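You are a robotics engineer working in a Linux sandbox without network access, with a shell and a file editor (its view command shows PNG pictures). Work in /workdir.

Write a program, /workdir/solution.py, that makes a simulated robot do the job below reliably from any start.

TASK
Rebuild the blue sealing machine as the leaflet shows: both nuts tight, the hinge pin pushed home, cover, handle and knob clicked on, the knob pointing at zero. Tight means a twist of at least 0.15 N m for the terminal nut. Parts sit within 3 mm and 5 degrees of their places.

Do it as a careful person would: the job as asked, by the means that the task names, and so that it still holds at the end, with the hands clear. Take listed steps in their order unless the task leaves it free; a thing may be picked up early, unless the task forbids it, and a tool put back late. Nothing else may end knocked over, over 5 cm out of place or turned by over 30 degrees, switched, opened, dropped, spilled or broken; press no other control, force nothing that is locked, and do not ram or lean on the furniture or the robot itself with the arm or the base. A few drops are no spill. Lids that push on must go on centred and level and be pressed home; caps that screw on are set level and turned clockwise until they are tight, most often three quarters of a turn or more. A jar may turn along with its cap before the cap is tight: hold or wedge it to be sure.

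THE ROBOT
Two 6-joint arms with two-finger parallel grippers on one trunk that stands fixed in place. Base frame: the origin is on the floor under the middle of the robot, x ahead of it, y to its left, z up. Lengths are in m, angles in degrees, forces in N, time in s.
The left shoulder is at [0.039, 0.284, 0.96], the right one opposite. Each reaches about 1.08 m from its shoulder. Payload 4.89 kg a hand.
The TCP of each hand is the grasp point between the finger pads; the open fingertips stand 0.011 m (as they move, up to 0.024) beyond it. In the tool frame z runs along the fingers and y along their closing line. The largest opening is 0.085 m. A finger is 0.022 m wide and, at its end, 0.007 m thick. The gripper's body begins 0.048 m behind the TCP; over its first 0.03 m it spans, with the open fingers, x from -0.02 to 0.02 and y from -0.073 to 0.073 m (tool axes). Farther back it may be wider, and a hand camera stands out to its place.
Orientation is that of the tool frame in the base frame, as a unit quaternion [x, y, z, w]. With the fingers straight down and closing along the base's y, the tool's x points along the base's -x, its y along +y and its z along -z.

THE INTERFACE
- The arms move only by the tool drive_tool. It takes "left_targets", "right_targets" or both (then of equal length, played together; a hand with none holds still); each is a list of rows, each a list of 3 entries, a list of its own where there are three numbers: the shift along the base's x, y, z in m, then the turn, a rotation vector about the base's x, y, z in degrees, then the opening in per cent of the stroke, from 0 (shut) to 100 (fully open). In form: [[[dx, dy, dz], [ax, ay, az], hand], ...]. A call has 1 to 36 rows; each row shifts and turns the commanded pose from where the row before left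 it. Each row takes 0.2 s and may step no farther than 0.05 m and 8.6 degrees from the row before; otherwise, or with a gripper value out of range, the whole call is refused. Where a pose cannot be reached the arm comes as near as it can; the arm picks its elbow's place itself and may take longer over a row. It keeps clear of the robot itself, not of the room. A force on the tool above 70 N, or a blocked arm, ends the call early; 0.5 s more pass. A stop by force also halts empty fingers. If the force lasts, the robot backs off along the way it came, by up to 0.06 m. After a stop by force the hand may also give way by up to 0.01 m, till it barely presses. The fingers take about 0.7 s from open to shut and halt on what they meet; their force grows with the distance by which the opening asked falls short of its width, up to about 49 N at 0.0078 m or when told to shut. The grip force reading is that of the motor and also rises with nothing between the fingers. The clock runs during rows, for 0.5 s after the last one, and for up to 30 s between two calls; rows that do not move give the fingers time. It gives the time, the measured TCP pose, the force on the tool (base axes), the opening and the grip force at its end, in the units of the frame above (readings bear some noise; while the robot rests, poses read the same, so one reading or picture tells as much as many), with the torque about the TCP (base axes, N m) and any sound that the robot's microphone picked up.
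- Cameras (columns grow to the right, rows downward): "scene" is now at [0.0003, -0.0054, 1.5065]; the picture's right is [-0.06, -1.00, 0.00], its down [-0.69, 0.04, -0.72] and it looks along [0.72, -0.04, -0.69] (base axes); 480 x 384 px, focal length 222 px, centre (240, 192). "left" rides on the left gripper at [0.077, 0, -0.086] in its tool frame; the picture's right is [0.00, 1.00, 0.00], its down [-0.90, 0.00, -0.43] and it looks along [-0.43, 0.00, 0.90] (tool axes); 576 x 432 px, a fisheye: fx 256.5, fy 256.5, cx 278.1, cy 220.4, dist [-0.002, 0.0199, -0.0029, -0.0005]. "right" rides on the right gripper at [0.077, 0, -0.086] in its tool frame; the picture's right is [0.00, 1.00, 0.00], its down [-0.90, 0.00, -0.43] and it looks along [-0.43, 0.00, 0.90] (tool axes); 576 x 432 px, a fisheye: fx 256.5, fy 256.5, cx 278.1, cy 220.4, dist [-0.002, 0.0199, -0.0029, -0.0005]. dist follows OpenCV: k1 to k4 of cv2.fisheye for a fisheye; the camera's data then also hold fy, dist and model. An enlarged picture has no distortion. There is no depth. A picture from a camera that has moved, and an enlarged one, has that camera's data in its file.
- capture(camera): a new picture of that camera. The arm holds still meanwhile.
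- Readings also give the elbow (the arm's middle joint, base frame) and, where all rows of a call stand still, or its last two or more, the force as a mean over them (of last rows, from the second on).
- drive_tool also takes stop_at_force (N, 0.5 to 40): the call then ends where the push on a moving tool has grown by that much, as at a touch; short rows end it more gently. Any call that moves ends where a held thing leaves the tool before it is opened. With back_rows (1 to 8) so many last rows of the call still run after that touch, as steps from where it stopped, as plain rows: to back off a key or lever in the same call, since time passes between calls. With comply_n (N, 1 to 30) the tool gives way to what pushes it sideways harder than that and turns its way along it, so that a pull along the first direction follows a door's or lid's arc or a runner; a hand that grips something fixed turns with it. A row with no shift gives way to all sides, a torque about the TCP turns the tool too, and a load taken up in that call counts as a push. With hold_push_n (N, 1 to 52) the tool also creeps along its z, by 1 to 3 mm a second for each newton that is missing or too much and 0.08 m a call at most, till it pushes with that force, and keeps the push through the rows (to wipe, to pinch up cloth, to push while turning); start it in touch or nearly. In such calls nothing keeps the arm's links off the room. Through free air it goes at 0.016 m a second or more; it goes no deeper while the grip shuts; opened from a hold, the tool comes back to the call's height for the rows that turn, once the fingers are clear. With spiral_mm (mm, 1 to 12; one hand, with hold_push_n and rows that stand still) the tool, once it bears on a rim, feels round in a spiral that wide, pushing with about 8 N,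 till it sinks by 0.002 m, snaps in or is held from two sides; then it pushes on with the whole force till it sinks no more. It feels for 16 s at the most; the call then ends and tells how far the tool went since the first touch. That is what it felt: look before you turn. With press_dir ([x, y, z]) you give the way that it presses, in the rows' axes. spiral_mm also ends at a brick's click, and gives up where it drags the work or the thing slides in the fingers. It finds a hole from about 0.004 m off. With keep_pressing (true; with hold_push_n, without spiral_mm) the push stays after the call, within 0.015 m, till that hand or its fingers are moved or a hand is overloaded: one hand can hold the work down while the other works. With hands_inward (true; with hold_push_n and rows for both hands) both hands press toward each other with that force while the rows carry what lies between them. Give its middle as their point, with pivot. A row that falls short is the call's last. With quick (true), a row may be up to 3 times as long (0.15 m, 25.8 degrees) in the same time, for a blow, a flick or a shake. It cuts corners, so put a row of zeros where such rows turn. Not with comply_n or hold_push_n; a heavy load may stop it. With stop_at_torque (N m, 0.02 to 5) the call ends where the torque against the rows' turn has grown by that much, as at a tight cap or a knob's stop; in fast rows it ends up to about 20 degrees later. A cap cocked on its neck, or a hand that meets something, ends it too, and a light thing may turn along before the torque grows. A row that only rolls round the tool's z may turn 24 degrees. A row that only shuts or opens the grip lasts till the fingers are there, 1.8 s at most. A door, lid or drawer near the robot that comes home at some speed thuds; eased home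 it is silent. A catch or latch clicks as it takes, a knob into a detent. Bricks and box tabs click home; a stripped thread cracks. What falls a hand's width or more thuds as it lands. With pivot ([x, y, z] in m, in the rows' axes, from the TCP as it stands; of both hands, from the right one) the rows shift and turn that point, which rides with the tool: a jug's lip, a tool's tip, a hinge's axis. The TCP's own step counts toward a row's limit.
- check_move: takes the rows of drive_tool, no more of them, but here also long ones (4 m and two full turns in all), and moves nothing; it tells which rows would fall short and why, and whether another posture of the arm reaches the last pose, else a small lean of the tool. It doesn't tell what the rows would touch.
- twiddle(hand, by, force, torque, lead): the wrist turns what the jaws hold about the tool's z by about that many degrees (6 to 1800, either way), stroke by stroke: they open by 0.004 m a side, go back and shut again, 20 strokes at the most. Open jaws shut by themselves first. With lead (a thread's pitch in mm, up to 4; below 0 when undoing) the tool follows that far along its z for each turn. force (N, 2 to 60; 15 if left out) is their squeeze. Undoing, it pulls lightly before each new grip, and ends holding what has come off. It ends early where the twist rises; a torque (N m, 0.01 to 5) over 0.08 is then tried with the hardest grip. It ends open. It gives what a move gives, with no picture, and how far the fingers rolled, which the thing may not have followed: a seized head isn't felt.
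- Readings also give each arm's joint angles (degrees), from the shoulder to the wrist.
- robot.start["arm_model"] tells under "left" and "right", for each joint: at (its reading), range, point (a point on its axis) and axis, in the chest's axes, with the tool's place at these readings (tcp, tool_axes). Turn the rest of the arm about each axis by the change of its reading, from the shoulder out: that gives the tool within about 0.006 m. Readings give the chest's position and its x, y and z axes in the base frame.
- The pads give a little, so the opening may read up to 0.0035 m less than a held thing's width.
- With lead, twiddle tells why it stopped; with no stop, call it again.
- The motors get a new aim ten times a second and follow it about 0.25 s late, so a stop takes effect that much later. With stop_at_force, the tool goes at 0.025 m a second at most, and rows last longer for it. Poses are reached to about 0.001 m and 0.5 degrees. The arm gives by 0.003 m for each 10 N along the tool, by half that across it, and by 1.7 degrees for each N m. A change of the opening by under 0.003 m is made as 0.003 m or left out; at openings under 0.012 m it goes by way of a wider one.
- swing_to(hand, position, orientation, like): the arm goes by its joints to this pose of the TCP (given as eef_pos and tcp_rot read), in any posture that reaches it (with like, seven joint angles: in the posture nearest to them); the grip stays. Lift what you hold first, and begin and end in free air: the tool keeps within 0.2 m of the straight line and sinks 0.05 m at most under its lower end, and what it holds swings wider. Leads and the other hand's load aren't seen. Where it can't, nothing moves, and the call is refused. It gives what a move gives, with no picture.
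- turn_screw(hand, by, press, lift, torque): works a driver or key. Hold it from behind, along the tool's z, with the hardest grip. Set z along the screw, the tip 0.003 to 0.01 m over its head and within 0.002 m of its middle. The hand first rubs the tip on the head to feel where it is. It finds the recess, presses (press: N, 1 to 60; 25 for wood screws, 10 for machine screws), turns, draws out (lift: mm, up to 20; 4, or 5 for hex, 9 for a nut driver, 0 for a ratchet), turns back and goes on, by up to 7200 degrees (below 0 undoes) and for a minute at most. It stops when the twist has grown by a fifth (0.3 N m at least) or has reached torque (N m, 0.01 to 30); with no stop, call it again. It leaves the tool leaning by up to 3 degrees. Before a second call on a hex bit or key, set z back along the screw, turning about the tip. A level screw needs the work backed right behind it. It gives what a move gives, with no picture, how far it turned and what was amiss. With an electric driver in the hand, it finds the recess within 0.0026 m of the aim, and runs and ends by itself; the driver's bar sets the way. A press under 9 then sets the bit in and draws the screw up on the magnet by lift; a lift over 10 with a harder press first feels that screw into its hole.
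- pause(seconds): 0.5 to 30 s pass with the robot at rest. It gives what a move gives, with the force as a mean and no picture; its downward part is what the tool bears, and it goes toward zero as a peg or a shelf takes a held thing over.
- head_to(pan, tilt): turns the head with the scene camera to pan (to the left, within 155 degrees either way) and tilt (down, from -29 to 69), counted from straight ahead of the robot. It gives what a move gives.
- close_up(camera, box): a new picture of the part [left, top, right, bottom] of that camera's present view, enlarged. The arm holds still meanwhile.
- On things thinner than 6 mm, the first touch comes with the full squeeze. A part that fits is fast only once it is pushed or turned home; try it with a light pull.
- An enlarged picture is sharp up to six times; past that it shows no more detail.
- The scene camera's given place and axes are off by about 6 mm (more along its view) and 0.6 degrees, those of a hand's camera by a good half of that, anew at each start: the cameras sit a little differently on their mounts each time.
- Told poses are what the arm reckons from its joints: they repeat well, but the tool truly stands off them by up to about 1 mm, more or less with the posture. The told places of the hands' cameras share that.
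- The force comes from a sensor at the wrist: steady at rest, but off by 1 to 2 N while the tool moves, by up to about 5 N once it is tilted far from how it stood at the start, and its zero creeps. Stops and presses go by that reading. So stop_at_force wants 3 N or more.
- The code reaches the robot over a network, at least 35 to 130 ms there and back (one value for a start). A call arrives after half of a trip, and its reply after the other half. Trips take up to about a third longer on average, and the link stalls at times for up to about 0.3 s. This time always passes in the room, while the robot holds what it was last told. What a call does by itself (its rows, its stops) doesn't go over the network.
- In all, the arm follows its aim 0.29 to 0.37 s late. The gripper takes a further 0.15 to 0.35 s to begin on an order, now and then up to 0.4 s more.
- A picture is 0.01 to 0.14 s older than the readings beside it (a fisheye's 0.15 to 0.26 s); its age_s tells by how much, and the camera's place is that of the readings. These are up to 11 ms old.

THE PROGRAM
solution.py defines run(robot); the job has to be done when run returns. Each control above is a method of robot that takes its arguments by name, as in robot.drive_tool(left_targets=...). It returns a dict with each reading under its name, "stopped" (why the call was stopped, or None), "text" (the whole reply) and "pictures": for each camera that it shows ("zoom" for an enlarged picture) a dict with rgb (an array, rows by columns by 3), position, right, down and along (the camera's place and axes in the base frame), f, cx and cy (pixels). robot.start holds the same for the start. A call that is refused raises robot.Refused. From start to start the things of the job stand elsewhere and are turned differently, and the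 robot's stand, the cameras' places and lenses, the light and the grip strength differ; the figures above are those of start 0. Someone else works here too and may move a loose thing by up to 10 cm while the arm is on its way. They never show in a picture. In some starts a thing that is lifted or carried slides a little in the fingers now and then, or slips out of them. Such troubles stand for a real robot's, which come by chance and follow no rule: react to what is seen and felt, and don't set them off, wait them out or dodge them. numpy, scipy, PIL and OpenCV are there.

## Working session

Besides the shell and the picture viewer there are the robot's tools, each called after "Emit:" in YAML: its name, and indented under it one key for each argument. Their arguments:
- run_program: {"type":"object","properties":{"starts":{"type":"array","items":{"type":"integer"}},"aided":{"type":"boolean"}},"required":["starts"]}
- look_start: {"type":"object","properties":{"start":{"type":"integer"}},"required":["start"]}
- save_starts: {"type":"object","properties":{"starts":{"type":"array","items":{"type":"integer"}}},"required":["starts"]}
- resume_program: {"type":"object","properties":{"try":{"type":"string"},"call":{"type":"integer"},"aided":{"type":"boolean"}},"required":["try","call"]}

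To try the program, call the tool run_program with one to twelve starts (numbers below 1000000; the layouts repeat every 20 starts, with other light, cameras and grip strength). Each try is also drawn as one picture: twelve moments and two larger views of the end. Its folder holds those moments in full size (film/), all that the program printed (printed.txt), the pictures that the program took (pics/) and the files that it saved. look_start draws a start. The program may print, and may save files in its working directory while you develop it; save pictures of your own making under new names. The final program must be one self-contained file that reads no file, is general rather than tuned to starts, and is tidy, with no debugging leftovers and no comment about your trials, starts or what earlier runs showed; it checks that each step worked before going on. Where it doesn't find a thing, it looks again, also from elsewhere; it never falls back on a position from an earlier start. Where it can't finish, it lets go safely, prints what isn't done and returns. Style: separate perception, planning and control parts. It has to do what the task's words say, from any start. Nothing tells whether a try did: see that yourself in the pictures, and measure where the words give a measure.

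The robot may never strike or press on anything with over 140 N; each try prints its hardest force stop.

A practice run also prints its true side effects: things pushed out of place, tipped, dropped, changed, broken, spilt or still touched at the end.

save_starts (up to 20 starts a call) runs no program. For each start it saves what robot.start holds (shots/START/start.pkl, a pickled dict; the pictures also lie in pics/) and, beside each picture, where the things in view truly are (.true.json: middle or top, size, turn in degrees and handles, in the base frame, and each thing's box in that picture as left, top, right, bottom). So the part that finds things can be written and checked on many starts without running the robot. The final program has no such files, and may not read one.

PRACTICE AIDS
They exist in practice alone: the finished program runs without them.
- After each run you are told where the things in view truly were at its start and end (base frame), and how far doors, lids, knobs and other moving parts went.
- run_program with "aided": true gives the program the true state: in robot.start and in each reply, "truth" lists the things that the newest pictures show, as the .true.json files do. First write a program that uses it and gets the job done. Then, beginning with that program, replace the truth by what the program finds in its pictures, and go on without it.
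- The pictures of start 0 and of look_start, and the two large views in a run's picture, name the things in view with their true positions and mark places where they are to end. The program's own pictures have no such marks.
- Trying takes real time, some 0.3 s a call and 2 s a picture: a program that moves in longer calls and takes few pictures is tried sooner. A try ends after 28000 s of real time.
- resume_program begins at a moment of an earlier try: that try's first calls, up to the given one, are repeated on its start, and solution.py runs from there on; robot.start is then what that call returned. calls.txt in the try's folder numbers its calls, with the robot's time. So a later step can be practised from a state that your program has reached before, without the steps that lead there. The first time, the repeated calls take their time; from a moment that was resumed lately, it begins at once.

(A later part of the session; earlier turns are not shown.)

```bash
cd /workdir && sed -n 400,775p src/i_task.py
```

```text
            raise Setback("it is not made out between the fingers")
        load = placed(part.solids, self.held_pose())
        self.measure_machine(views, load)
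        if part.carrier:
            carrier = self.gauge.fitted(views, PARTS[part.carrier], world.body @ world.fitted[part.carrier], load,
                                        (1, 2, 1), (0.3, 0.3, 1))
            if carrier is not None:
                world.fitted[part.carrier] = inverse(world.body) @ carrier
        return views

    def insert(self):
        part, hand, depth = self.part, self.hold.hand, self.part.depth * MM
        self.carry(self.planner.poised(part, depth + HOVER) @ self.plan.alike)
        for radius, angle in OFFSETS:
            for _ in range(3):
                self.sight()
                distance, twist = apart(self.rig.tool(hand), self.goal(depth + HOVER))
                if distance < 4 * MM and twist < 4:
                    break
                if twist < 15:
                    self.rig.line(hand, self.goal(depth + HOVER))
                else:
                    self.carry(self.goal(depth + HOVER) @ self.held)
            way = self.planner.way(part)
            aside = turn(way, angle)[:3, :3] @ unit(np.cross(way, self.world.body[:3, 0] + 0.5 * Z * (1 - abs(way[2]))))
            self.rig.align(hand, self.goal(depth + 3 * MM, radius * MM * aside), way,
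                           apply(self.held, np.array(part.probes) * MM))
            self.rig.tare(hand)
            if self.push_in(way) or not self.draw_back(way):
                return self.leave()
        self.astray = True
        raise Setback("it does not go in")

    def draw_back(self, way):
        """Gently draw the part clear of its seat again. Tells whether it came, or is caught there."""
        hand = self.hold.hand
        self.rig.ease(hand)
        back = self.part.depth * MM + HOVER - self.remaining()
        return not self.rig.touch(hand, moved(self.rig.tool(hand), -back * way), 8)

    def push_in(self, way):
        """Feel the part into its seat. Tells whether it got there."""
        part, hand, rig = self.part, self.hold.hand, self.rig
        upright = rig.tool(hand)
        rig.press(hand, way, 5, self.remaining() + 3 * MM)
        if self.remaining() > (part.depth - 2) * MM and not rig.snapped:
            return False
        if part.clicks:
            rig.press(hand, way, 26, self.remaining() + 3 * MM)
            rig.rock(hand, upright, self.held_pose()[:3, 3], 0.7, 5 if part.round else 0.5)
        elif self.remaining() > part.slack * MM:
            rig.press(hand, way, 9, self.remaining() + 3 * MM)
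        return rig.snapped or self.remaining() < part.slack * MM

    def leave(self):
        self.world.note_fitted(self.part)
        self.release()

    # ---- making fast

    def secure(self):
        if self.part.clicks and not self.rig.snapped:
            self.press_home()
        self.inspect()

    def stand_over(self, hold):
        """Bring a hand over the fitted part, and measure the machine from there."""
        self.hold = hold
        if hold is None:
            raise Setback("no hand can get at it in the machine")
        self.arms.travel(hold.hand, moved(self.world.seat(self.part) @ hold.tool, LIFT * Z), hold.open_gap)
        return self.look_at_seat()

    def take_on_seat(self, hold):
        self.stand_over(hold)
        self.arms.reach_down(hold.hand, self.world.seat(self.part) @ hold.tool)
        self.rig.tare(hold.hand)
        self.rig.set_gap(hold.hand, 0)

    def look_at_seat(self):
        """Measure the machine with the hand that is at it, or else with one brought there. Tells the pictures."""
        seat = self.world.seat(self.part)
        hand = self.hold.hand if self.hold else self.scout.look_over(seat[:3, 3], (0.08, 0.12, 0.16))
        views = hand and self.gauge.views(hand, apply(seat, np.array(self.part.probes) * MM))
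        self.measure_machine(views)
        return views

    def inspect(self, views=None):
        """Check that the part sits in its place, and tell how it is off. If not, it counts as loose again."""
        part, world = self.part, self.world
        views = views or self.look_at_seat()
        at = self.gauge.fitted(views, part, world.seat(part), play=self.PLAY)
        error = pose() if at is None else inverse(world.seat(part)) @ at
        if self.rig.snapped or (at is not None and self.sits(error)):
            return error
        self.lose(world.seat(part), fallen=True)
        if at is not None:
            world.loose[part.name] = at
        raise Setback("it does not sit in its place")

    def sits(self, error):
        probes = np.array(self.part.probes) * MM
        off = apply(error, probes) - probes
        return np.linalg.norm(off[:, :2], axis=1).max() < 3 * MM and off[:, 2].max() < 3 * MM

    def press_home(self):
        """Press on the part's middle, and then harder beside that, until it clicks."""
        top = corners_of(self.part.solids)[:, 2].max() / MM
        for x, y, force in PRESSES:
            self.press_on((x, y, top), force)
            if self.rig.snapped:
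                return
        raise Setback("it does not click")

    def press_on(self, point, force):
        """Press with one corner of the shut fingertips, under which the part is free to right itself."""
        rig, hold = self.rig, self.planner.poke(self.part, point)
        error = self.inspect(self.stand_over(hold))
        tool = self.world.seat(self.part) @ shift(*error[:2, 3]) @ hold.tool
        rig.set_gap(hold.hand, 0)
        rig.line(hold.hand, moved(tool, 6 * MM * Z))
        rig.tare(hold.hand)
        rig.press(hold.hand, -Z, force, 15 * MM)
        rig.ease(hold.hand)
        self.arms.lift(hold.hand)
        rig.set_gap(hold.hand, hold.open_gap)

    def swing(self, first, last, stride=8):
        """The tool's poses as it turns clockwise about the seat's axis from one angle to another."""
        seat, count = self.world.seat(self.part), int(abs(last - first) / stride) + 1
        return [seat @ turn(Z, -angle) @ self.hold.tool for angle in np.linspace(first, last, count + 1)]


class KnobFitter(Fitter):
    def sight(self):
        views = super().sight()
        self.held = inverse(self.rig.tool(self.hold.hand)) @ self.gauge.by_slope(views[-1], self.held_pose())
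        return views

    def secure(self):
        for allowed in (1.5, 1.5, 2.0, 3.0):
            if not self.rig.snapped:
                self.press_home()
            views = self.look_at_seat()
            error = self.inspect(views)
            seat = self.world.seat(self.part)
            knob = self.gauge.by_slope(views[-1], seat @ error)
            off = wrap(heading(knob) - heading(seat))
            if abs(off) < allowed:
                return
            self.turn_by(off)
        raise Setback("it does not point at zero")

    def turn_by(self, angle):
        hold, sweep = self.planner.stroke(self.part) or (None, 0)
        self.stand_over(hold)
        first, angle = 0 if angle > 0 else sweep, np.clip(angle, -sweep, sweep)
        path = self.swing(first, first + angle, 4)
        self.rig.line(hold.hand, moved(path[0], LIFT * Z))
        self.arms.reach_down(hold.hand, path[0])
        self.rig.tare(hold.hand)
        self.arms.shut_on(hold)
        self.rig.follow(hold.hand, path)
        self.arms.let_go(hold)


class BarFitter(Fitter):
    def grip(self):
        """Its faces look alike, so the width between the fingers tells which of them it lies on."""
        super().grip()
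        if (self.rig.gap(self.hold.hand) < 13.4 * MM) != (self.hold.width < 13.4 * MM):
            middle = BAR[0].at
            rolls = [self.origin @ middle @ turn(X, 90 * side) @ inverse(middle) for side in SIDES]
            self.world.loose[self.part.name] = min(rolls, key=self.part.wrongness)
            raise Setback("it lies on another face than it seemed to")


class NutFitter(Fitter):
    def __init__(self, scout, part):
        super().__init__(scout, part)
        self.sweep, self.offsets = 0, np.zeros((2, 3))

    def grip(self):
        """What is found after a fall may be the other nut, which is fast in the machine. A light pull tells."""
        hand = self.hold.hand
        self.rig.tare(hand)
        super().grip()
        if self.fallen and not self.arms.tug(hand):
            self.astray = True
            raise Setback("what the fingers hold is not loose")

    def secure(self):
        """Run the nut down with a light grip, which slips before it can do harm, then tighten it by the torque."""
        rig = self.rig
        hold, self.sweep = self.planner.stroke(self.part) or (None, 0)
        self.stand_over(hold)
        self.offsets = np.zeros((2, 3))
        rig.line(hold.hand, moved(self.arc(0, 0)[0], 20 * MM * Z))
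        self.arms.reach_down(hold.hand, self.arc(0, 0)[0])
        for _ in range(int((FREE_TURNS + 4) * 360 / self.sweep)):
            if self.run_down() > SNUG and self.tighten() > TIGHT:
                self.arms.lift(hold.hand)
                return
        self.arms.lift(hold.hand)
        self.inspect()
        raise Setback("it does not get tight")

    def sits(self, error):
        """Whether the nut is on its stud, where the thread holds it at once."""
        in_line = np.linalg.norm(error[:2, 3]) < 6 * MM and abs(error[2, 2]) > 0.98
        return in_line and apply(error, 6 * MM * Z)[2] < 14 * MM

    def arc(self, first, last, stride=8, lead=0.0):
        """A swing that allows for where the stud's axis is felt to be at both ends of the sweep."""
        path = self.swing(first, last, stride)
        return [moved(tool, (1 - share) * self.offsets[0] + share * (self.offsets[1] - lead * Z))
                for tool, share in zip(path, np.linspace(first, last, len(path)) / self.sweep)]

    def loads(self):
        hand = self.hold.hand
        return np.r_[self.rig.force(hand), self.rig.twist(hand, self.world.seat(self.part)[:3, 3])]

    def unhand(self):
        """Open the fingers. Tells the force and the twist that they bore."""
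        before = self.loads()
        self.rig.set_gap(self.hold.hand, self.hold.width + SPARE_GAP / 2)
        return before - self.loads()

    def run_down(self):
        """One stroke and back. Tells the twist at its end."""
        rig, hand, idle = self.rig, self.hold.hand, self.loads()
        rig.set_gap(hand, self.hold.width - 3.5 * MM)
        first = self.loads() - idle
        rig.play(hand, self.arc(0, self.sweep, lead=(PITCH * self.sweep / 360 + 0.3) * MM)[1:])
        last = self.unhand()
        self.offsets += 0.3 * GIVE * np.array([first[:3], last[:3]]) * (X + Y)
        self.swing_back()
        return last[3]

    def swing_back(self):
        hand = self.hold.hand
        reached = wrap(heading(self.arc(0, 0)[0]) - heading(self.rig.tool(hand)))
        self.rig.follow(hand, self.arc(reached, 0, 16)[1:], quick=True)

    def tighten(self):
        """Turn by small steps with the full grip, until the twist is well over what is needed. Tells that twist."""
        rig, hand, idle = self.rig, self.hold.hand, self.loads()
        self.arms.shut_on(self.hold)
        for angle in range(5, self.sweep + 1, 5):
            rig.follow(hand, self.arc(angle - 5, angle)[1:])
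            if (self.loads() - idle)[3] > TIGHT + 0.05:
                break
        twist = self.unhand()[3]
        self.swing_back()
        return twist


class ArmFitter(Fitter):
    PLAY = (6, 1, 4)

    def push_in(self, way):
        """Slide the raised arm's end between the cheeks, then lay the arm down."""
        part, hand, rig = self.part, self.hold.hand, self.rig
        rig.press(hand, way, 5, self.remaining())
        if self.remaining() > part.slack * MM:
            return False
        seated = self.world.seat(part) @ inverse(self.held)
        if not rig.touch(hand, moved(seated, 2 * MM * Z), 4):
            rig.line(hand, moved(seated, 1.5 * MM * Z))
            rig.press(hand, -Z, 2.5, 4 * MM)
        return True

    def sits(self, error):
        off = np.abs(apply(error, np.array(self.part.probes[0]) * MM) / MM - self.part.probes[0])
        return (off < (1.5, 3, 3.5)).all()


class PinFitter(Fitter):
    SPANNED = 20

    def berth(self):
        stages = self.planner.stages(self.part, UPRIGHT)
        return stages[self.planner.landings(self.part, self.hold, stages).argmin()]

    def push_in(self, way):
        """Push the pin in leg by leg, and look after each whether the body stood firm. Once well in, it stays."""
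        hand, stalls = self.hold.hand, 0
        for _ in range(10):
            before = self.remaining()
            leg = 8 * MM if before > 10 * MM else before + 1.5 * MM
            self.rig.press(hand, way, 24, leg)
            self.gauge.machine(self.gauge.views(hand), placed(self.part.solids, self.held_pose()))
            entered = self.remaining() < (self.part.depth - 10) * MM
            stalls += before - self.remaining() < leg / 2
            if self.remaining() < MM or stalls > (entered and self.remaining() > self.SPANNED * MM):
                break
        return entered

    def sits(self, error):
        """Whether the pin is in the hinge at all: lifting it from there would drag the machine along."""
        return (np.abs(error[:3, 3] / MM - (0, -20, 0)) < (10, 25, 12)).all() and error[1, 1] > 0.9

    def secure(self):
        """See whether the head lies against the cheek, and drive the pin on while it does not."""
        part, world = self.part, self.world
        for allowed in (0.7, 1.2, 1.5, 2.0):
            views = self.look_at_seat()
            at = self.gauge.fitted(views, part, world.seat(part) @ spot(0, -17, 0), play=(0, 19, 0), twist=(0, 0, 0))
            if at is None:
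                self.lose(world.seat(part), fallen=True)
                raise Setback("it is not seen in the hinge")
            proud = -(inverse(world.seat(part)) @ at)[1, 3] / MM
            if proud < allowed:
                return
            self.drive_on(proud)
        raise Setback("it is not home")

    def drive_on(self, proud):
        """Squeeze the head toward the far cheek or, while the fingers cannot span both, push it by so many mm."""
        part, width = self.part, 18.3 + 2 * CHEEK + proud
        pinch = Grip(width, 4, (0, 180), ((0, width / 2 - 32 - proud),), lean=20)
        pinch = self.planner.hold_on_seat(part, [pinch]) if proud < self.SPANNED else None
        hold = pinch or self.planner.hold_on_seat(part, [Grip(16, -7.5, (90, 270), ((0, -27 - proud),))])
        self.take_on_seat(hold)
        if not pinch:
            self.rig.press(hold.hand, self.planner.way(part), 24, min(proud + 1.5, 15) * MM)
        self.arms.let_go(hold)


class HandleFitter(Fitter):
    PLAY = (2, 5, 5)
    ACROSS = [Grip(35.9, 3, (0, 180)), Grip(25.7, -17, (0, 180), along_x(55, 75, 95, 115), cost=3.0)]

    def press_on(self, point, force):
        """Through the arm this bears on the cover's end, and may spring it. A press over its middle shuts it."""
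        super().press_on(point, force)
        if not self.rig.snapped:
            super().press_on((MIDDLE - np.mean(PEGS), 0, 0), force)

    def secure(self):
        """Pressing may walk the arm aside in its hinge. Fingers that shut across it bring it back into line."""
        part, world = self.part, self.world
        for allowed in (1.5, 2.0, 2.5, 3.0):
            if not self.rig.snapped:
                self.press_home()
            error = self.inspect()
            in_line = world.body @ PARTS[part.carrier].seat
            if abs((inverse(in_line) @ world.seat(part) @ error)[1, 3]) < allowed * MM:
                return
            for straightened in (PARTS[part.carrier], part):
                world.note_fitted(straightened)
            self.take_on_seat(self.planner.hold_on_seat(part, self.ACROSS))
            self.arms.let_go(self.hold)
        raise Setback("the arm under it is out of line")


FITTERS = {"knob": KnobFitter, "bar": BarFitter, "first nut": NutFitter, "second nut": NutFitter,
           "arm": ArmFitter, "pin": PinFitter, "handle": HandleFitter}


def run(robot):
    rig, world = Rig(robot), World()
    arms = Arms(rig, Planner(robot.start, world))
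    scout, to_do = Scout(arms, Gauge(Eyes(rig), world)), list(PARTS)
    try:
        scout.survey()
        while to_do:
            FITTERS.get(to_do[0], Fitter)(scout, PARTS[to_do[0]]).install()
            to_do.pop(0)
    except TROUBLES as trouble:
        print(f"Gave up, because {trouble}. Not done: {', '.join(to_do)}.")
    try:
        arms.park(*HANDS)
    except TROUBLES as trouble:
        print(f"The hands are not parked, because {trouble}.")
```

```bash
cd /workdir && cat src/h_control.py; cat sm; cat dev/e62.py
```

```text
# ======================================================================
# Control: the robot's readings, its plain moves, and moves by feel
# ======================================================================

GIVE = 0.25 * MM


class Setback(Exception):
    """A step did not work out."""


class Rig:
    """The robot with its latest readings."""

    def __init__(self, robot):
        self.robot = robot
        self.reading = robot.start
        self.openings = dict.fromkeys(HANDS, 100.0)
        self.zeros = dict.fromkeys(HANDS, np.zeros(3))
        self.catches = 0

    def call(self, control, **arguments):
        try:
            reply = getattr(self.robot, control)(**arguments)
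        except self.robot.Refused as refusal:
            raise Setback(f"{control} was refused ({refusal})") from refusal
        self.reading = {**self.reading, **reply}
        heard = str(reply.get("heard"))
        self.catches += heard.count("snap") - heard.count("pop")
        return reply

    @property
    def snapped(self):
        """Whether a new catch has taken. One that pops open under load and snaps shut again does not count."""
        return self.catches > 0

    def forget_snaps(self):
        self.catches = min(self.catches, 0)

    def tool(self, hand):
        return pose(self.reading[hand + "_eef_pos"], Rotation.from_quat(self.reading[hand + "_tcp_rot"]).as_matrix())

    def gap(self, hand):
        return self.reading[hand + "_finger_gap"]

    def force(self, hand):
        return np.array(self.reading[hand + "_force"]) - self.zeros[hand]

    def twist(self, hand, point):
        """The torque on the tool about the upright through a point."""
        return self.reading[hand + "_torque"][2] + np.cross(self.tool(hand)[:3, 3] - point, self.force(hand))[2]

    def rest(self, seconds=0.5):
        self.call("pause", seconds=seconds)

    def tare(self, hand):
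        """Take the force that the resting tool feels now as none."""
        self.rest()
        self.zeros[hand] = np.array(self.reading[hand + "_mean force"])

    def play(self, hand, path, **options):
        """Go through the poses, a row each. Tells why the robot stopped early, if it did."""
        rows, last = [], self.tool(hand)
        for at in path:
            roll = Rotation.from_matrix(at[:3, :3] @ last[:3, :3].T).as_rotvec(degrees=True)
            rows.append([(at[:3, 3] - last[:3, 3]).tolist(), roll.tolist(), self.openings[hand]])
            last = at
        for first in range(0, len(rows), 36):
            stopped = self.call("drive_tool", **{hand + "_targets": rows[first:first + 36]}, **options)["stopped"]
            if stopped:
                return stopped
        return None

    def follow(self, hand, path, **options):
        """Go through poses in free air."""
        stopped = self.play(hand, path, **options)
        if stopped:
            raise Setback(f"the {hand} arm was stopped ({stopped})")

    def line(self, hand, goal, **options):
        self.follow(hand, straight(self.tool(hand), goal, 30 * MM), **options)

    def touch(self, hand, goal, force=5):
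        """Go slowly toward a pose, and tell whether something was met on the way."""
        return bool(self.play(hand, straight(self.tool(hand), goal, 30 * MM), stop_at_force=force))

    def ask_gap(self, hand, gap):
        """Set the opening that the next moves will carry."""
        self.openings[hand] = float(np.clip(100 * gap / FULL_GAP, 0, 100))

    def set_gap(self, hand, gap):
        self.ask_gap(hand, gap)
        self.play(hand, [self.tool(hand)] * 3)

    def holds(self, hold):
        """Whether the shut fingers have a thing of the right width between them."""
        return self.openings[hold.hand] == 0 and -4 * MM < self.gap(hold.hand) - hold.width < 2.5 * MM

    def align(self, hand, goal, way, probes, within=0.25 * MM):
        """Come to rest at a pose, so that the probes (tool frame) are in line along the way.

        The joints stick, so each try swings out a little and comes back.
        """
        self.line(hand, goal)
        for attempt in range(10):
            here = self.tool(hand)
            miss = apply(here, probes) - apply(goal, probes)
            if np.linalg.norm(np.cross(miss, way), axis=1).max() < within * (1 + attempt / 8):
                break
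            aim = between(here, goal, 0.6)
            aside = turn(way, 137 * attempt)[:3, :3] @ unit(np.cross(way, X + Y + Z))
            out = moved(aim @ turn(Z, 1.5 * (-1) ** attempt), (2.5 * aside - 4 * way) * MM)
            self.follow(hand, [out, moved(aim, -3 * MM * way), aim])

    def press(self, hand, way, force, travel):
        """Push along a way in small steps, yielding to the sides, up to the force, the travel or a snap."""
        start = self.tool(hand)[:3, 3]
        for _ in range(60):
            felt = self.force(hand)
            push, left = -felt @ way, travel - (self.tool(hand)[:3, 3] - start) @ way
            if self.snapped or push > force or left < 0.4 * MM:
                break
            aside = felt + push * way
            aside *= np.clip(1 - 1.0 / max(np.linalg.norm(aside), 1e-6), 0, 1)
            onward = min(np.clip(2 * GIVE * (force - push), MM, 2 * MM), left)
            step = onward * way + np.clip(0.8 * GIVE * aside, -MM, MM)
            if self.play(hand, [moved(self.tool(hand), step)]):
                break

    def rock(self, hand, upright, point, tilt, twist):
        """Rock and twist the pressing tool about a point, so that what it presses on cannot stay cocked."""
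        for side in (X, Y, unit(X + Y), unit(X - Y)):
            if self.snapped:
                break
            tool = self.tool(hand)
            centred = pose(rotation=upright[:3, :3] @ tool[:3, :3].T) @ moved(tool, -point)
            self.play(hand, [moved(turn(side, share * tilt) @ turn(Z, share * twist) @ centred, point)
                             for share in (0.5, 1, 0.5, 0, -0.5, -1, -0.5, 0)])

    def ease(self, hand):
        """Give way until the tool bears next to nothing, so that it will not lurch when it lets go."""
        for _ in range(5):
            felt = self.force(hand)
            if np.linalg.norm(felt) < 3:
                break
            self.play(hand, [moved(self.tool(hand), GIVE * felt * np.array([0.5, 0.5, 1.0]))])


class Arms:
    """Moves along planned ways, and takes and leaves things. One hand works while the other is parked."""

    def __init__(self, rig, planner):
        self.rig, self.planner = rig, planner

    def park(self, *hands):
        for hand in hands:
            distance, angle = apart(self.rig.tool(hand), PARKED[hand])
            if distance > 10 * MM or angle > 5:
                self.move(hand, PARKED[hand])

    def travel(self, hand, goal, gap=None, load=(), but=None):
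        self.park(other(hand))
        self.move(hand, goal, gap, load, but)

    def move(self, hand, goal, gap=None, load=(), but=None):
        rig = self.rig
        path = self.planner.route(hand, rig.tool(hand), goal, max(rig.gap(hand), gap or 0), load, but)
        if path is None:
            raise Setback(f"the {hand} arm has no free way")
        if gap is not None:
            rig.ask_gap(hand, gap)
        rig.follow(hand, path)
        if apart(rig.tool(hand), goal)[0] > MM:
            rig.line(hand, goal)
        if apart(rig.tool(hand), goal)[0] > 5 * MM:
            raise Setback(f"the {hand} arm fell short")

    def lift(self, hand, height=LIFT):
        tool = self.rig.tool(hand)
        self.rig.line(hand, self.planner.raised(hand, tool, tool[2, 3] + height))

    def lower(self, hand):
        """Go straight down until the hand, or what it holds, meets something."""
        tool = self.rig.tool(hand)
        self.rig.touch(hand, moved(tool, (self.planner.world.table - tool[2, 3]) * Z), 4)

    def take_up(self, hand, load, but):
        self.rig.follow(hand, self.planner.lift_off(hand, self.rig.tool(hand), self.rig.gap(hand), load, but))

    def reach_down(self, hand, tool):
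        """Lower the open hand to a pose, or to just above the ground if that comes a little sooner."""
        if self.rig.touch(hand, tool):
            if apart(self.rig.tool(hand), tool)[0] > 5 * MM:
                raise Setback("the fingers met something on the way down")
            self.lift(hand, 2 * MM)

    def skim(self, hand, tool):
        """Feel for the ground near a pose, and stay just above it."""
        self.reach_down(hand, moved(tool, 12 * MM * Z))
        self.set_down(hand, tool)
        self.lift(hand, 1.3 * MM + GIVE * self.rig.force(hand)[2])

    def shut_on(self, hold):
        self.rig.set_gap(hold.hand, 0)
        if not self.rig.holds(hold):
            raise Setback("the fingers did not get hold of it")

    def tug(self, hand, force=4):
        """Pull lightly at what the fingers hold. Tells whether it comes."""
        self.rig.press(hand, Z, force, 6 * MM)
        return -self.rig.force(hand)[2] < force

    def let_go(self, hold):
        self.rig.ease(hold.hand)
        self.rig.set_gap(hold.hand, hold.release_gap)
        self.lift(hold.hand)

    def join(self, hold, tool):
        """Take hold of what the other hand holds, or else come away again."""
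        self.move(hold.hand, tool @ shift(z=-STAND_OFF), hold.open_gap)
        try:
            self.reach_down(hold.hand, tool)
            self.shut_on(hold)
        except Setback:
            self.back_off(hold)
            raise

    def back_off(self, hold):
        self.rig.set_gap(hold.hand, hold.open_gap)
        self.rig.line(hold.hand, self.rig.tool(hold.hand) @ shift(z=-STAND_OFF))

    def drag(self, hand, tool, way):
        """Lay the shut fingertips on a thing, and draw it over the table under a light push."""
        self.travel(hand, moved(tool, LIFT * Z), 0)
        self.set_down(hand, tool)
        start = self.rig.tool(hand)
        self.rig.play(hand, straight(start, moved(start, way), 3 * MM), hold_push_n=5)
        self.lift(hand)

    def set_down(self, hand, tool):
        """Lower the hand toward a pose, until it or what it holds stands on something."""
        self.rig.line(hand, moved(tool, 12 * MM * Z))
        self.rig.tare(hand)
        if not self.rig.touch(hand, moved(tool, 4 * MM * Z), 4):
            self.rig.press(hand, -Z, 2.5, 10 * MM)


#!/usr/bin/env python3
import sys,glob,re
for d in sorted(glob.glob('/workdir/runs/'+sys.argv[1])):
    L=open(d+'/log.txt').read()
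    if '===== '+sys.argv[2] not in L: continue
    L=L.split('===== '+sys.argv[2])[1].split('=====')[0]; out=[]; lt=set()
    for l in L.splitlines()[1:]:
        w=l.split()
        if len(w)<3: continue
        if w[2]=='TRUE':
            m=re.search(r'(\S+) (\S+) (\S+) yaw \S+ tilt (\S+)',l); t='T(%.0f,%.0f,%.0f t%s)'%(float(m[1])*100,float(m[2])*100,float(m[3])*1000-730,m[4])
            if t not in lt: out.append(t)
            lt.add(t)
        elif w[2]=='examine': out.append('x' if w[-1]=='None' else 'X(%.0f,%.0f u%s s%s)'%(float(w[7])*100,float(w[8])*100,w[-3],w[-1]))
        elif w[2]=='plan': out.append('stage' if 'STAGE' in l else 'plan')
        elif w[2]=='SETBACK': out.append('[%s %s]'%(w[0],' '.join(w[3:9])))
        elif w[2] in('ERROR','FAILED','shut'): out.append(w[2])
    print(d.split('start')[1]+':',' '.join(out)[:int(sys.argv[3]) if sys.argv[3:] else 600])

# ---- development: let go of each part once on its way, to exercise the recovery
_carry=Fitter.carry; _dropped=set()
def _drop(F,at):
    rig,part,hand,planner=F.rig,F.part,F.hold.hand,F.planner
    rng=_S.setdefault('rng',np.random.default_rng(int(_S['start']['pictures']['scene']['rgb'].sum())))
    if part.name in _dropped or F is not _S['fitter']: return _carry(F,at)
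    _dropped.add(part.name); path=planner.route(hand,rig.tool(hand),at@inverse(F.held),rig.gap(hand),placed(part.solids,F.held),part.name)
    k=int(rng.integers(1,max(len(path)-3,2))); rows=[]; last=rig.tool(hand)
    for i,a in enumerate(path[:k+4]):
        rows.append([(a[:3,3]-last[:3,3]).tolist(),Rotation.from_matrix(a[:3,:3]@last[:3,:3].T).as_rotvec(degrees=True).tolist(),0 if i<k else min(100,100*(F.hold.width+.008)/FULL_GAP)]); last=a
    for f in range(0,len(rows),36): rig.call('drive_tool',**{hand+'_targets':rows[f:f+36]})
    rig.set_gap(hand,F.hold.open_gap); _log('DROP %d/%d'%(k,len(path)))
    F.gauge.views(hand); raise Setback("dropped")
Fitter.carry=_drop
NutFitter.secure=HandleFitter.secure=lambda F:None
_sec=Fitter.secure
Fitter.secure=lambda F:None if F.part.name=='cover' else _sec(F)
_inst=Fitter.install
def _in(F):
    _S['began']=F.rig.reading['time']
    try: _inst(F)
    except Exception:
        import traceback; _log('FAILED',traceback.format_exc()[-300:]); F.world.loose.pop(F.part.name,None); _print('FAILED',F.part.name)
        for h in HANDS: F.rig.set_gap(h,FULL_GAP)
        if F.part.name=='arm': raise Setback('arm')
Fitter.install=_in
_print=print
def print(*a,**k):
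    if k: _print(*a,**k)
    else:
        import sys,traceback
        if sys.exc_info()[0] is not Setback: _log('ERROR',traceback.format_exc()[-900:])
def _cap(S,*a):
    if S.rig.reading['time']-_S['began']>600: raise KeyError('too long')
_wrap(Scout,'examine',_cap)
VAIN_SEARCHES,ROUNDS=1,10
```

```bash
cd /workdir && cp -r src src_058 && ls runs | tail -15; ls runs/058_start46 | head -40; grep -n -i "stopped\|70 N\|force on" runs/058_start46/log.txt | head -20
```

```text
054_start122
054_start123
055_start122
056_start122
057_start122
058_start41
058_start43
058_start44
058_start45
058_start46
058_start47
058_start49
058_start51
058_start55
058_start58
calls.txt
f001_calibrate.jpg
f002_calibrate.jpg
f003_fit_body.jpg
f004_find_leaflet.jpg
f005_find_leaflet.jpg
f006_fit_body.jpg
f007_loose.jpg
f008_loose.jpg
f009_loose.jpg
f010_tumbled.jpg
f010_tumbled.pkl
f011_held.jpg
f012_held.jpg
f013_tumbled.jpg
f013_tumbled.pkl
f014_held.jpg
f014_held.pkl
f015_held.jpg
f016_held.jpg
f017_tumbled.jpg
f017_tumbled.pkl
f018_loose.jpg
f019_loose.jpg
f020_held.jpg
f021_held.jpg
f022_machine.jpg
f023_machine.jpg
f024_fitted.jpg
f025_fitted.jpg
f026_machine.jpg
f027_fitted.jpg
f028_fitted.jpg
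f029_machine.jpg
f030_machine.jpg
f031_fitted.jpg
f032_fitted.jpg
f033_loose.jpg
f034_loose.jpg
f035_tumbled.jpg
23:  44   78    ! drive_tool stopped: None heard: thud
74: 152  312    ! drive_tool stopped: stopped in row 1 (left hand): the force on the tool passed its limit at 70 N (the readings are from after the stop); the commanded pose is now the measured one heard: None
76: 153  314    ! drive_tool stopped: stopped in row 1 (left hand): the force on the tool passed its limit at 70 N (the readings are from after the stop); the commanded pose is now the measured one heard: None
89: 174  343    ! drive_tool stopped: None heard: snap
272: 485  901    ! drive_tool stopped: None heard: thud
439: 811 1606    ! drive_tool stopped: stopped in row 6 (right hand): the held thing left the tool; the commanded pose is now the measured one heard: None
440: 811 1606 SETBACK the right arm was stopped (stopped in row 6 (right hand): the held thing left the tool; the commanded pose is now the measured one)
443: 812 1608    ! drive_tool stopped: None heard: thud
```

```bash
cd /workdir && sed -n 20,92p runs/058_start46/log.txt | cut -c1-210; sed -n 148,156p runs/058_start46/calls.txt | cut -c1-300
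```

```text
  37   68    f008_loose d -0.9 0.6 0.0 -0.0 0.0 0.1 sup 0.95 n 41
  40   70    f009_loose d -0.0 -0.2 0.0 -0.0 -0.0 -0.4 sup 0.89 n 41
  42   74   shut gap 24.1 force 42
  44   78    ! drive_tool stopped: None heard: thud
  45   80 DROP 2/23
  47   81 SETBACK dropped
  47   81   TRUE timer knob 0.895 -0.182 0.742 yaw 147.0 tilt 90 z [0.727, 0.757]
  61  116  examine 0.894 -0.182 0.729 -> 0.890 -0.189 0.742 55 up 1.0 -0.0 -0.0 sup 1.79
  61  116   TRUE timer knob 0.895 -0.182 0.742 yaw 147.0 tilt 90 z [0.727, 0.757]
  61  116  plan right lean 0 yaw -90 at -2 -6 8 cost 1.6 spare 16 src 0.890 -0.189 0.742 55 up 1.0 -0.0 -0.0 STAGE 0.503 0.012 0.741 -152 up 1.0 -0.0 -0.0 ROUGH  knob
  67  149   shut gap 15.5 force 42
  72  160    f011_held d -0.1 -0.1 -0.1 0.0 -0.0 0.7 sup 0.90 n 19
  72  160    f012_held d -0.2 -0.0 -0.0 0.0 -0.0 0.7 sup 0.90 n 19
  76  165        F -0 -0 1 M 0.04 -0.02 0.02 gap 15.5
  77  166        F -0 0 0 M -0.02 -0.02 0.01 gap 15.5
  78  167        F 0 -0 0 M 0.02 0.04 0.01 gap 15.5
  79  168        F 0 -0 2 M 0.01 0.07 -0.01 gap 15.5
  80  169        F 0 -0 3 M 0.00 0.07 0.00 gap 15.5
  81  170        F 0 -0 3 M 0.03 0.07 -0.01 gap 15.5
  82  171        F 0 -0 1 M 0.03 0.03 -0.01 gap 15.5
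  96  198  examine 0.497 0.008 0.729 -> 0.503 0.012 0.742 28 up 1.0 0.0 0.0 sup 1.79
  96  198   TRUE timer knob 0.496 0.008 0.742 yaw -61.0 tilt 90 z [0.728, 0.757]
  96  198  plan left lean 45 yaw -180 at -0 0 12 cost 0.0 spare 16 src 0.503 0.012 0.742 28 up 1.0 0.0 0.0 STAGE 0.496 0.008 0.729 90 up 0.0 0.0 1.0   knob
  99  221   shut gap 23.7 force 42
 103  228    f014_held d 0.1 -0.3 -1.9 -0.0 0.6 -0.0 sup 0.60 n 41
 103  228    f015_held d 5.3 -0.1 -1.2 0.0 -0.1 1.3 sup 0.67 n 41
 103  228    f016_held d 7.6 -0.2 -1.4 -0.0 -4.9 0.6 sup 0.74 n 41
 107  233        F -1 0 0 M -0.12 -0.30 0.38 gap 23.7
 108  234        F -0 0 -0 M -0.12 -0.30 0.36 gap 23.7
 109  235        F -0 0 0 M -0.13 -0.28 0.34 gap 23.7
 110  236        F -0 0 0 M -0.12 -0.29 0.35 gap 23.7
 111  237        F -0 0 -0 M -0.17 -0.27 0.33 gap 23.7
 112  238        F -0 0 -0 M -0.14 -0.26 0.31 gap 23.7
 113  239        F 0 -0 0 M -0.10 -0.25 0.31 gap 23.7
 114  240        F -0 0 1 M -0.14 -0.26 0.32 gap 23.7
 115  241        F -1 -0 3 M -0.15 -0.28 0.34 gap 23.7
 116  242        F -0 -0 3 M -0.18 -0.27 0.32 gap 23.7
 117  242        F -0 0 0 M -0.14 -0.27 0.32 gap 23.7
 128  267  examine 0.496 0.010 0.729 -> 0.495 0.010 0.729 76 up 0.0 -0.0 1.0 sup 1.51
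 128  267   TRUE timer knob 0.495 0.010 0.738 yaw 75.0 tilt 0 z [0.73, 0.746]
 128  267  plan left lean 0 yaw 15 at 0 0 8 cost 0.0 spare 16 src 0.495 0.010 0.729 76 up 0.0 -0.0 1.0    knob
 131  286    f018_loose d -0.2 0.3 0.2 0.0 0.0 1.9 sup 0.76 n 41
 134  289    f019_loose d 0.6 0.1 -0.2 -0.0 0.0 -0.4 sup 0.78 n 41
 136  293   shut gap 23.7 force 42
 142  301    f020_held d -0.5 -0.3 0.9 0.1 0.3 0.6 sup 0.74 n 149
 142  301    f021_held d -0.5 -0.3 0.9 0.0 0.5 0.4 sup 0.74 n 149
 142  301    f022_machine d -0.2 -0.5 0.1 0.0 -0.1 0.1 sup 0.79 n 279
 144  304   aligned -0.08 -0.19 -0.15
 146  306       0.2 -0.3 9.9 -0.2 0.1 0.0 F -0 0 0 M 0.03 -0.03 0.01 gap 23.7
 147  307       0.2 -0.2 7.7 -0.2 0.1 0.0 F -1 -0 0 M 0.05 -0.06 0.00 gap 23.7
 148  308       0.2 -0.3 5.8 -0.2 0.1 0.0 F -0 0 -0 M 0.01 -0.01 0.01 gap 23.7
 149  309       0.3 -0.2 3.8 -0.2 0.2 0.0 F -0 -0 -0 M 0.05 -0.01 0.02 gap 23.7
 150  310       0.1 -0.4 1.7 -0.2 0.2 0.0 F -0 -0 0 M 0.03 -0.02 0.03 gap 23.7
 151  311       0.2 -0.4 -0.7 -0.2 0.2 0.0 F -1 -0 0 M 0.07 -0.06 0.02 gap 23.7
 152  312    ! drive_tool stopped: stopped in row 1 (left hand): the force on the tool passed its limit at 70 N (the readings are from after the stop); the commanded pose is now the measured one heard: None
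 152  312       -0.6 -0.1 -1.8 -0.2 0.2 0.0 F -0 -0 1 M 0.04 0.02 0.01 gap 23.7
 153  314    ! drive_tool stopped: stopped in row 1 (left hand): the force on the tool passed its limit at 70 N (the readings are from after the stop); the commanded pose is now the measured one heard: None
 153  314       -0.5 -0.3 -1.7 -0.2 0.2 0.0 F -0 -0 0 M 0.07 -0.05 0.01 gap 23.7
 157  323   rocked F -0 0 -0
 163  330    f023_machine d -0.3 -0.1 -0.0 0.0 -0.0 -0.1 sup 0.86 n 377
 163  330    f024_fitted d -0.1 0.3 1.1 -0.1 0.1 1.9 sup 0.86 n 161
 163  330    f025_fitted d -0.3 0.3 1.3 -0.0 0.7 1.2 sup 0.87 n 161
 167  337        F -0 0 -0 M 0.02 -0.16 0.03 gap 0.0
 168  338        F -0 0 0 M 0.03 -0.15 0.02 gap 0.0
 169  339        F -0 -0 2 M 0.01 -0.14 0.02 gap 0.0
 170  340        F -1 0 6 M 0.01 -0.09 0.02 gap 0.0
 171  340        F -1 0 10 M 0.00 -0.07 0.03 gap 0.0
 172  341        F 0 -1 13 M -0.01 -0.10 0.02 gap 0.0
 173  342        F -1 -2 16 M 0.01 -0.11 0.04 gap 0.0
 174  343    ! drive_tool stopped: None heard: snap
 174  343        F -3 -1 19 M 0.10 -0.01 0.08 gap 0.0
 175  344        F 1 -0 11 M 0.06 -0.16 0.04 gap 0.0
 176  345        F 2 -1 5 M -0.01 -0.19 0.03 gap 0.0
148 308.3 s drive_tool
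149 309.3 s drive_tool
150 310.2 s drive_tool
151 311.2 s drive_tool
152 312.4 s drive_tool
153 313.5 s drive_tool
154 315.9 s drive_tool
155 318.2 s drive_tool
156 320.6 s drive_tool
```

```bash
cd /workdir && grep -l "passed its limit" runs/*/log.txt; grep -h "passed its limit" runs/*/log.txt | cut -c1-150; cat runs/058_start46/printed.txt | tail; ls runs/058_start46 | grep -v '^f'
```

```text
runs/031_start5/log.txt
runs/040_start20/log.txt
runs/041_start31/log.txt
runs/058_start46/log.txt
 148  197    ! drive_tool stopped: stopped in row 4 (right hand): the force on the tool passed its limit at 70 N (the readings are from after the stop
1133 1757    ! drive_tool stopped: stopped in row 1 (right hand): the force on the tool passed its limit at 77 N (the readings are from after the stop
1133 1757 SETBACK the right arm was stopped (stopped in row 1 (right hand): the force on the tool passed its limit at 77 N (the readings are from afte
1249 1974    ! drive_tool stopped: stopped in row 4 (left hand): the force on the tool passed its limit at 85 N (the readings are from after the stop)
1249 1974 SETBACK the left arm was stopped (stopped in row 4 (left hand): the force on the tool passed its limit at 85 N (the readings are from after 
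 156  310    ! drive_tool stopped: stopped in row 1 (right hand): the force on the tool passed its limit at 70 N (the readings are from after the stop
 152  312    ! drive_tool stopped: stopped in row 1 (left hand): the force on the tool passed its limit at 70 N (the readings are from after the stop)
 153  314    ! drive_tool stopped: stopped in row 1 (left hand): the force on the tool passed its limit at 70 N (the readings are from after the stop)
FAILED arm
calls.txt
log.txt
pics
printed.txt
solution.py
state_arm.pkl
state_bar.pkl
state_cover.pkl
state_first_nut.pkl
state_knob.pkl
state_second_nut.pkl
state_strip.pkl
```

```bash
cd /workdir && for r in 41 43 44 45 47; do echo == $r; awk '/===== knob/,/===== bar/' runs/058_start$r/log.txt | grep -A14 aligned | tail -16 | cut -c1-130; done
```

```text
== 41
 230  554   aligned -0.32 0.16 -0.03
 232  556       -0.5 -0.2 9.9 -0.0 0.1 -0.0 F -0 -0 1 M 0.09 0.03 0.00 gap 24.0
 233  557       -0.2 -0.4 8.0 -0.0 0.1 -0.0 F 0 -0 -0 M 0.05 0.06 0.01 gap 24.0
 234  558       -0.2 -0.4 6.0 -0.0 0.1 -0.0 F -1 -0 -0 M 0.07 -0.04 0.01 gap 24.0
 235  559       -0.3 -0.3 3.8 -0.0 0.1 -0.0 F -1 -0 0 M 0.06 -0.05 0.00 gap 24.0
 236  560       -0.2 -0.4 1.8 -0.0 0.1 -0.0 F -1 -0 0 M 0.07 -0.09 0.00 gap 24.0
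 237  561       -0.4 -0.2 1.0 0.1 0.1 -0.0 F -1 -1 3 M 0.13 -0.11 0.00 gap 24.0
 238  562       -0.4 0.0 0.9 0.1 0.1 -0.0 F -1 -1 5 M 0.12 -0.09 0.01 gap 24.0
 239  563       -0.4 0.2 0.8 0.1 0.1 -0.0 F -2 -1 9 M 0.10 -0.03 0.00 gap 24.0
 240  564       -0.4 0.3 0.8 0.2 0.1 -0.0 F -1 -2 13 M 0.09 -0.05 0.00 gap 24.0
 241  565       -0.4 0.2 0.7 0.3 0.3 -0.0 F -1 -0 16 M 0.11 -0.11 0.01 gap 24.0
 242  566       -0.2 0.4 0.6 0.3 0.2 -0.0 F -3 -0 18 M 0.09 -0.08 0.00 gap 24.0
 243  567    ! drive_tool stopped: None heard: snap
 243  567       -0.2 0.0 -0.5 0.3 0.2 -0.0 F -3 -0 20 M 0.03 0.02 0.03 gap 24.0
 243  567   rocked F -3 -0 20
== 43
 105  206   aligned 0.08 -0.21 -0.45
 107  208       0.0 0.1 9.5 0.1 0.1 0.0 F -1 -0 -0 M 0.16 -0.08 0.01 gap 24.2
 108  209       -0.2 -0.1 7.4 0.1 0.1 0.0 F -0 -0 0 M 0.17 0.03 0.01 gap 24.2
 109  210       -0.1 0.1 5.4 0.1 0.1 0.0 F -1 1 0 M 0.06 -0.05 0.00 gap 24.2
 110  211       0.1 -0.1 3.3 0.1 0.1 0.0 F 0 0 0 M 0.09 0.08 0.01 gap 24.2
 111  212       0.3 -0.0 1.4 0.1 0.1 0.0 F 0 0 -0 M 0.13 0.06 0.01 gap 24.2
 112  212       0.1 -0.0 0.7 0.1 0.1 0.0 F 0 -1 3 M 0.22 0.11 0.01 gap 24.2
 113  213       -0.0 0.1 0.6 0.2 0.1 0.0 F -0 -1 5 M 0.21 0.11 0.01 gap 24.2
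 114  214       -0.0 0.2 0.6 0.2 0.1 0.0 F -1 -1 7 M 0.19 0.12 0.00 gap 24.2
 115  215       0.1 0.4 0.5 0.2 0.1 0.0 F -2 -2 10 M 0.20 0.14 0.01 gap 24.2
 116  216       0.1 0.4 0.5 0.2 0.1 0.0 F -3 -2 14 M 0.19 0.19 0.01 gap 24.2
 117  217       0.2 0.5 0.4 0.5 0.1 0.0 F -1 -0 17 M 0.21 0.09 0.00 gap 24.2
 118  218    ! drive_tool stopped: None heard: snap
 118  218       0.5 0.2 -0.4 0.2 0.1 -0.2 F -2 -1 20 M 0.22 0.28 0.00 gap 24.2
 118  218   rocked F -2 -1 20
== 44
== 45
 127  262   aligned 0.22 -0.03 0.22
 129  264       0.3 -0.2 10.1 -0.3 -0.1 0.1 F -0 0 -0 M 0.03 -0.10 0.04 gap 24.1
 130  265       0.1 -0.2 8.0 -0.3 -0.1 0.1 F 0 -0 -0 M 0.07 -0.07 0.06 gap 24.1
 131  266       -0.0 -0.0 6.0 -0.3 -0.1 0.1 F 0 -0 0 M 0.07 -0.05 0.05 gap 24.1
 132  267       -0.0 -0.1 3.7 -0.3 -0.1 0.1 F 0 -0 1 M 0.05 -0.06 0.05 gap 24.1
 133  268       -0.1 -0.1 1.6 -0.3 -0.1 0.1 F 0 0 0 M 0.01 -0.07 0.05 gap 24.1
 134  268       -0.0 -0.2 1.1 -0.4 -0.1 0.1 F 0 -0 3 M 0.03 -0.08 0.04 gap 24.1
 135  269       -0.0 -0.3 1.1 -0.4 -0.1 0.1 F -0 -0 4 M 0.07 -0.09 0.04 gap 24.1
 136  270       0.1 -0.3 1.0 -0.4 -0.1 0.1 F -1 -1 6 M 0.04 -0.07 0.04 gap 24.1
 137  272       0.1 -0.3 1.0 -0.5 -0.1 0.1 F -2 -1 9 M 0.03 -0.05 0.04 gap 24.1
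 138  272       0.1 -0.4 0.9 -0.7 -0.2 0.1 F -1 -1 12 M -0.02 -0.11 0.03 gap 24.1
 139  273       0.1 -0.3 0.7 -0.8 -0.2 0.1 F -2 -2 15 M 0.01 -0.08 0.03 gap 24.1
 140  274    ! drive_tool stopped: None heard: snap
 140  274       -0.1 -0.1 -0.2 -0.7 -0.2 0.1 F -3 -1 18 M 0.05 -0.02 0.02 gap 24.1
 140  274   rocked F -3 -1 18
== 47
 137  290   aligned 0.28 -0.04 -0.24
 139  292       -0.1 0.2 10.1 0.2 0.1 0.1 F 0 -0 -0 M 0.02 0.03 0.00 gap 24.0
 140  293       -0.1 0.1 8.0 0.2 0.1 0.1 F 0 -0 0 M 0.04 0.07 0.01 gap 24.0
 141  294       -0.2 0.0 5.7 0.2 0.1 0.1 F 0 -1 -0 M 0.08 0.03 0.02 gap 24.0
 142  295       -0.0 0.3 4.0 0.2 0.1 0.1 F 0 -0 -0 M 0.04 0.06 0.04 gap 24.0
 143  296       0.0 0.2 2.0 0.2 0.1 0.1 F 0 -1 0 M 0.07 0.05 0.01 gap 24.0
 144  296       0.3 0.2 1.2 0.2 -0.0 0.1 F -0 -0 3 M 0.07 0.06 0.01 gap 24.0
 145  297       0.3 0.3 1.2 0.2 -0.0 0.1 F -1 -0 4 M 0.05 0.07 0.02 gap 24.0
 146  298       0.4 0.2 1.2 0.3 -0.0 0.1 F 1 -1 6 M 0.09 0.07 0.00 gap 24.0
 147  299       0.5 0.4 1.1 0.3 -0.0 0.1 F -2 0 11 M 0.07 0.09 0.01 gap 24.0
 148  300       0.5 0.4 1.1 0.5 -0.0 0.1 F -1 0 14 M 0.12 0.09 0.01 gap 24.0
 149  301       0.5 0.4 1.0 0.5 -0.0 0.1 F -2 0 18 M 0.12 0.12 0.01 gap 24.0
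 150  302       0.6 0.4 0.9 0.6 0.1 0.2 F -4 1 22 M 0.14 0.12 0.01 gap 24.0
 151  303    ! drive_tool stopped: None heard: snap
 151  303       0.2 0.2 0.1 0.5 -0.0 0.2 F -4 2 24 M 0.04 0.18 0.04 gap 24.0
```

```bash
cd /workdir && grep -B22 -A12 "passed its limit" runs/041_start31/log.txt | cut -c1-170; grep -B3 -A3 "passed its limit" runs/040_start20/log.txt | cut -c1-170
```

```text
 117  243  plan right lean 10 yaw 75 at 0 0 9 cost 0.2 spare 16 src 0.778 0.123 0.728 -12 up 0.0 0.0 1.0    knob
 123  271    f018_loose d -0.2 -1.4 1.2 -0.0 -0.0 0.1 sup 0.71 n 41
 123  271  plan right lean 10 yaw 135 at 0 0 9 cost 0.2 spare 16 src 0.777 0.121 0.729 -130 up -0.0 0.0 1.0    knob
 126  276    f019_loose d -0.5 -0.1 -0.3 -0.0 -0.0 0.7 sup 0.84 n 41
 129  278    f020_loose d -0.1 -0.0 -0.4 -0.0 0.0 -0.7 sup 0.83 n 41
 131  282   shut gap 23.8 force 49
 136  288    f021_held d -0.3 -0.5 1.1 0.1 0.4 0.8 sup 0.69 n 141
 136  288    f022_held d -0.4 -0.5 1.2 0.1 0.6 1.1 sup 0.70 n 141
 136  288    f023_machine d 1.7 0.0 -0.1 -0.1 -0.2 0.0 sup 0.76 n 496
 142  296   aligned 0.21 -0.28 0.32
 144  298       0.2 0.4 10.1 -0.2 -0.0 -0.1 F 0 -0 -1 M -0.01 0.01 0.01 gap 23.8
 145  299       0.3 0.3 8.2 -0.2 -0.0 -0.1 F 1 -0 -0 M 0.01 0.11 0.02 gap 23.8
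 146  300       0.4 0.4 6.2 -0.1 0.0 -0.1 F 1 -1 0 M 0.07 0.13 0.03 gap 23.8
 147  301       0.2 0.3 4.1 -0.1 0.0 -0.1 F 1 0 -0 M -0.02 0.09 0.01 gap 23.8
 148  302       0.1 0.5 2.1 -0.1 0.0 -0.1 F 1 1 -0 M -0.07 0.14 0.02 gap 23.8
 149  303       -0.1 0.3 -0.1 -0.1 0.0 -0.1 F 1 1 0 M -0.08 0.12 0.02 gap 23.8
 150  304       0.2 0.2 -1.0 -0.1 0.0 -0.1 F 1 1 3 M -0.09 0.15 0.01 gap 23.8
 151  305       0.1 0.3 -1.0 -0.1 0.0 -0.1 F 1 0 4 M -0.05 0.16 0.03 gap 23.8
 152  306       -0.0 0.3 -1.1 -0.1 0.0 -0.1 F 0 0 5 M -0.07 0.15 0.02 gap 23.8
 153  307       -0.1 0.2 -1.1 -0.1 0.0 -0.1 F -1 -0 9 M -0.08 0.16 0.02 gap 23.8
 154  308       -0.1 0.3 -1.3 -0.0 0.1 -0.1 F -2 -0 12 M -0.15 0.20 0.01 gap 23.8
 155  309       -0.1 0.3 -1.3 -0.0 0.1 -0.1 F -3 -1 14 M -0.10 0.24 0.03 gap 23.8
 156  310    ! drive_tool stopped: stopped in row 1 (right hand): the force on the tool passed its limit at 70 N (the readings are from after the stop); the commanded pos
 156  310       -0.0 0.2 -1.1 -0.1 0.0 -0.1 F -1 -0 3 M 0.10 0.07 0.03 gap 23.8
 160  319   rocked F 1 -0 -0
 166  327    f024_machine d -0.4 -0.3 -0.3 -0.0 0.0 0.0 sup 0.79 n 440
 170  333        F -1 0 0 M -0.05 -0.06 0.02 gap 0.0
 171  334        F -0 -1 -0 M 0.04 -0.01 0.03 gap 0.0
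 172  334        F -0 -0 -0 M -0.01 0.00 0.01 gap 0.0
 173  336        F 0 0 -1 M -0.05 0.04 0.00 gap 0.0
 174  336        F -1 0 0 M -0.06 -0.04 0.00 gap 0.0
 175  337        F -1 -0 3 M -0.04 0.03 0.01 gap 0.0
 176  338        F -1 1 6 M 0.05 0.03 0.01 gap 0.0
 177  339        F -4 -0 9 M -0.05 0.03 0.00 gap 0.0
 178  340        F -6 1 11 M 0.06 0.16 0.01 gap 0.0
1131 1747 SETBACK the machine is not made out under the hand
1131 1747   TRUE hinge pin 0.773 -0.154 0.823 yaw -86.0 tilt 16 z [0.812, 0.833]
1131 1747   TRUE pin rest 0.778 -0.258 0.743 yaw -110.0 tilt 0 z [0.73, 0.757]
1133 1757    ! drive_tool stopped: stopped in row 1 (right hand): the force on the tool passed its limit at 77 N (the readings are from after the stop); the commanded pos
1133 1757 SETBACK the right arm was stopped (stopped in row 1 (right hand): the force on the tool passed its limit at 77 N (the readings are from after the stop); the com
1133 1757   TRUE hinge pin 0.665 0.130 0.833 yaw 166.0 tilt 46 z [0.814, 0.853]
1133 1757   TRUE pin rest 0.778 -0.258 0.743 yaw -110.0 tilt 0 z [0.73, 0.757]
1152 1782  examine 0.663 0.153 0.731 -> None
--
1248 1972 SETBACK the left arm fell short
1248 1972   TRUE arm handle 0.152 -0.436 0.007 yaw 119.0 tilt 0 z [0.0, 0.015]
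1248 1972  plan left lean 0 yaw 0 at 0 0 8 cost 0.0 spare 16 src 0.909 0.363 0.729 -163 up -0.0 0.0 1.0 
1249 1974    ! drive_tool stopped: stopped in row 4 (left hand): the force on the tool passed its limit at 85 N (the readings are from after the stop); the commanded pose
1249 1974 SETBACK the left arm was stopped (stopped in row 4 (left hand): the force on the tool passed its limit at 85 N (the readings are from after the stop); the comma
1249 1974   TRUE arm handle 0.152 -0.436 0.007 yaw 119.0 tilt 0 z [0.0, 0.015]
1249 1974  plan left lean 0 yaw 0 at 0 0 8 cost 0.0 spare 16 src 0.909 0.363 0.729 -163 up -0.0 0.0 1.0 
1253 1978    f153_loose d 8.4 5.6 -0.4 -0.0 0.0 3.4 sup 0.30 n 53
```

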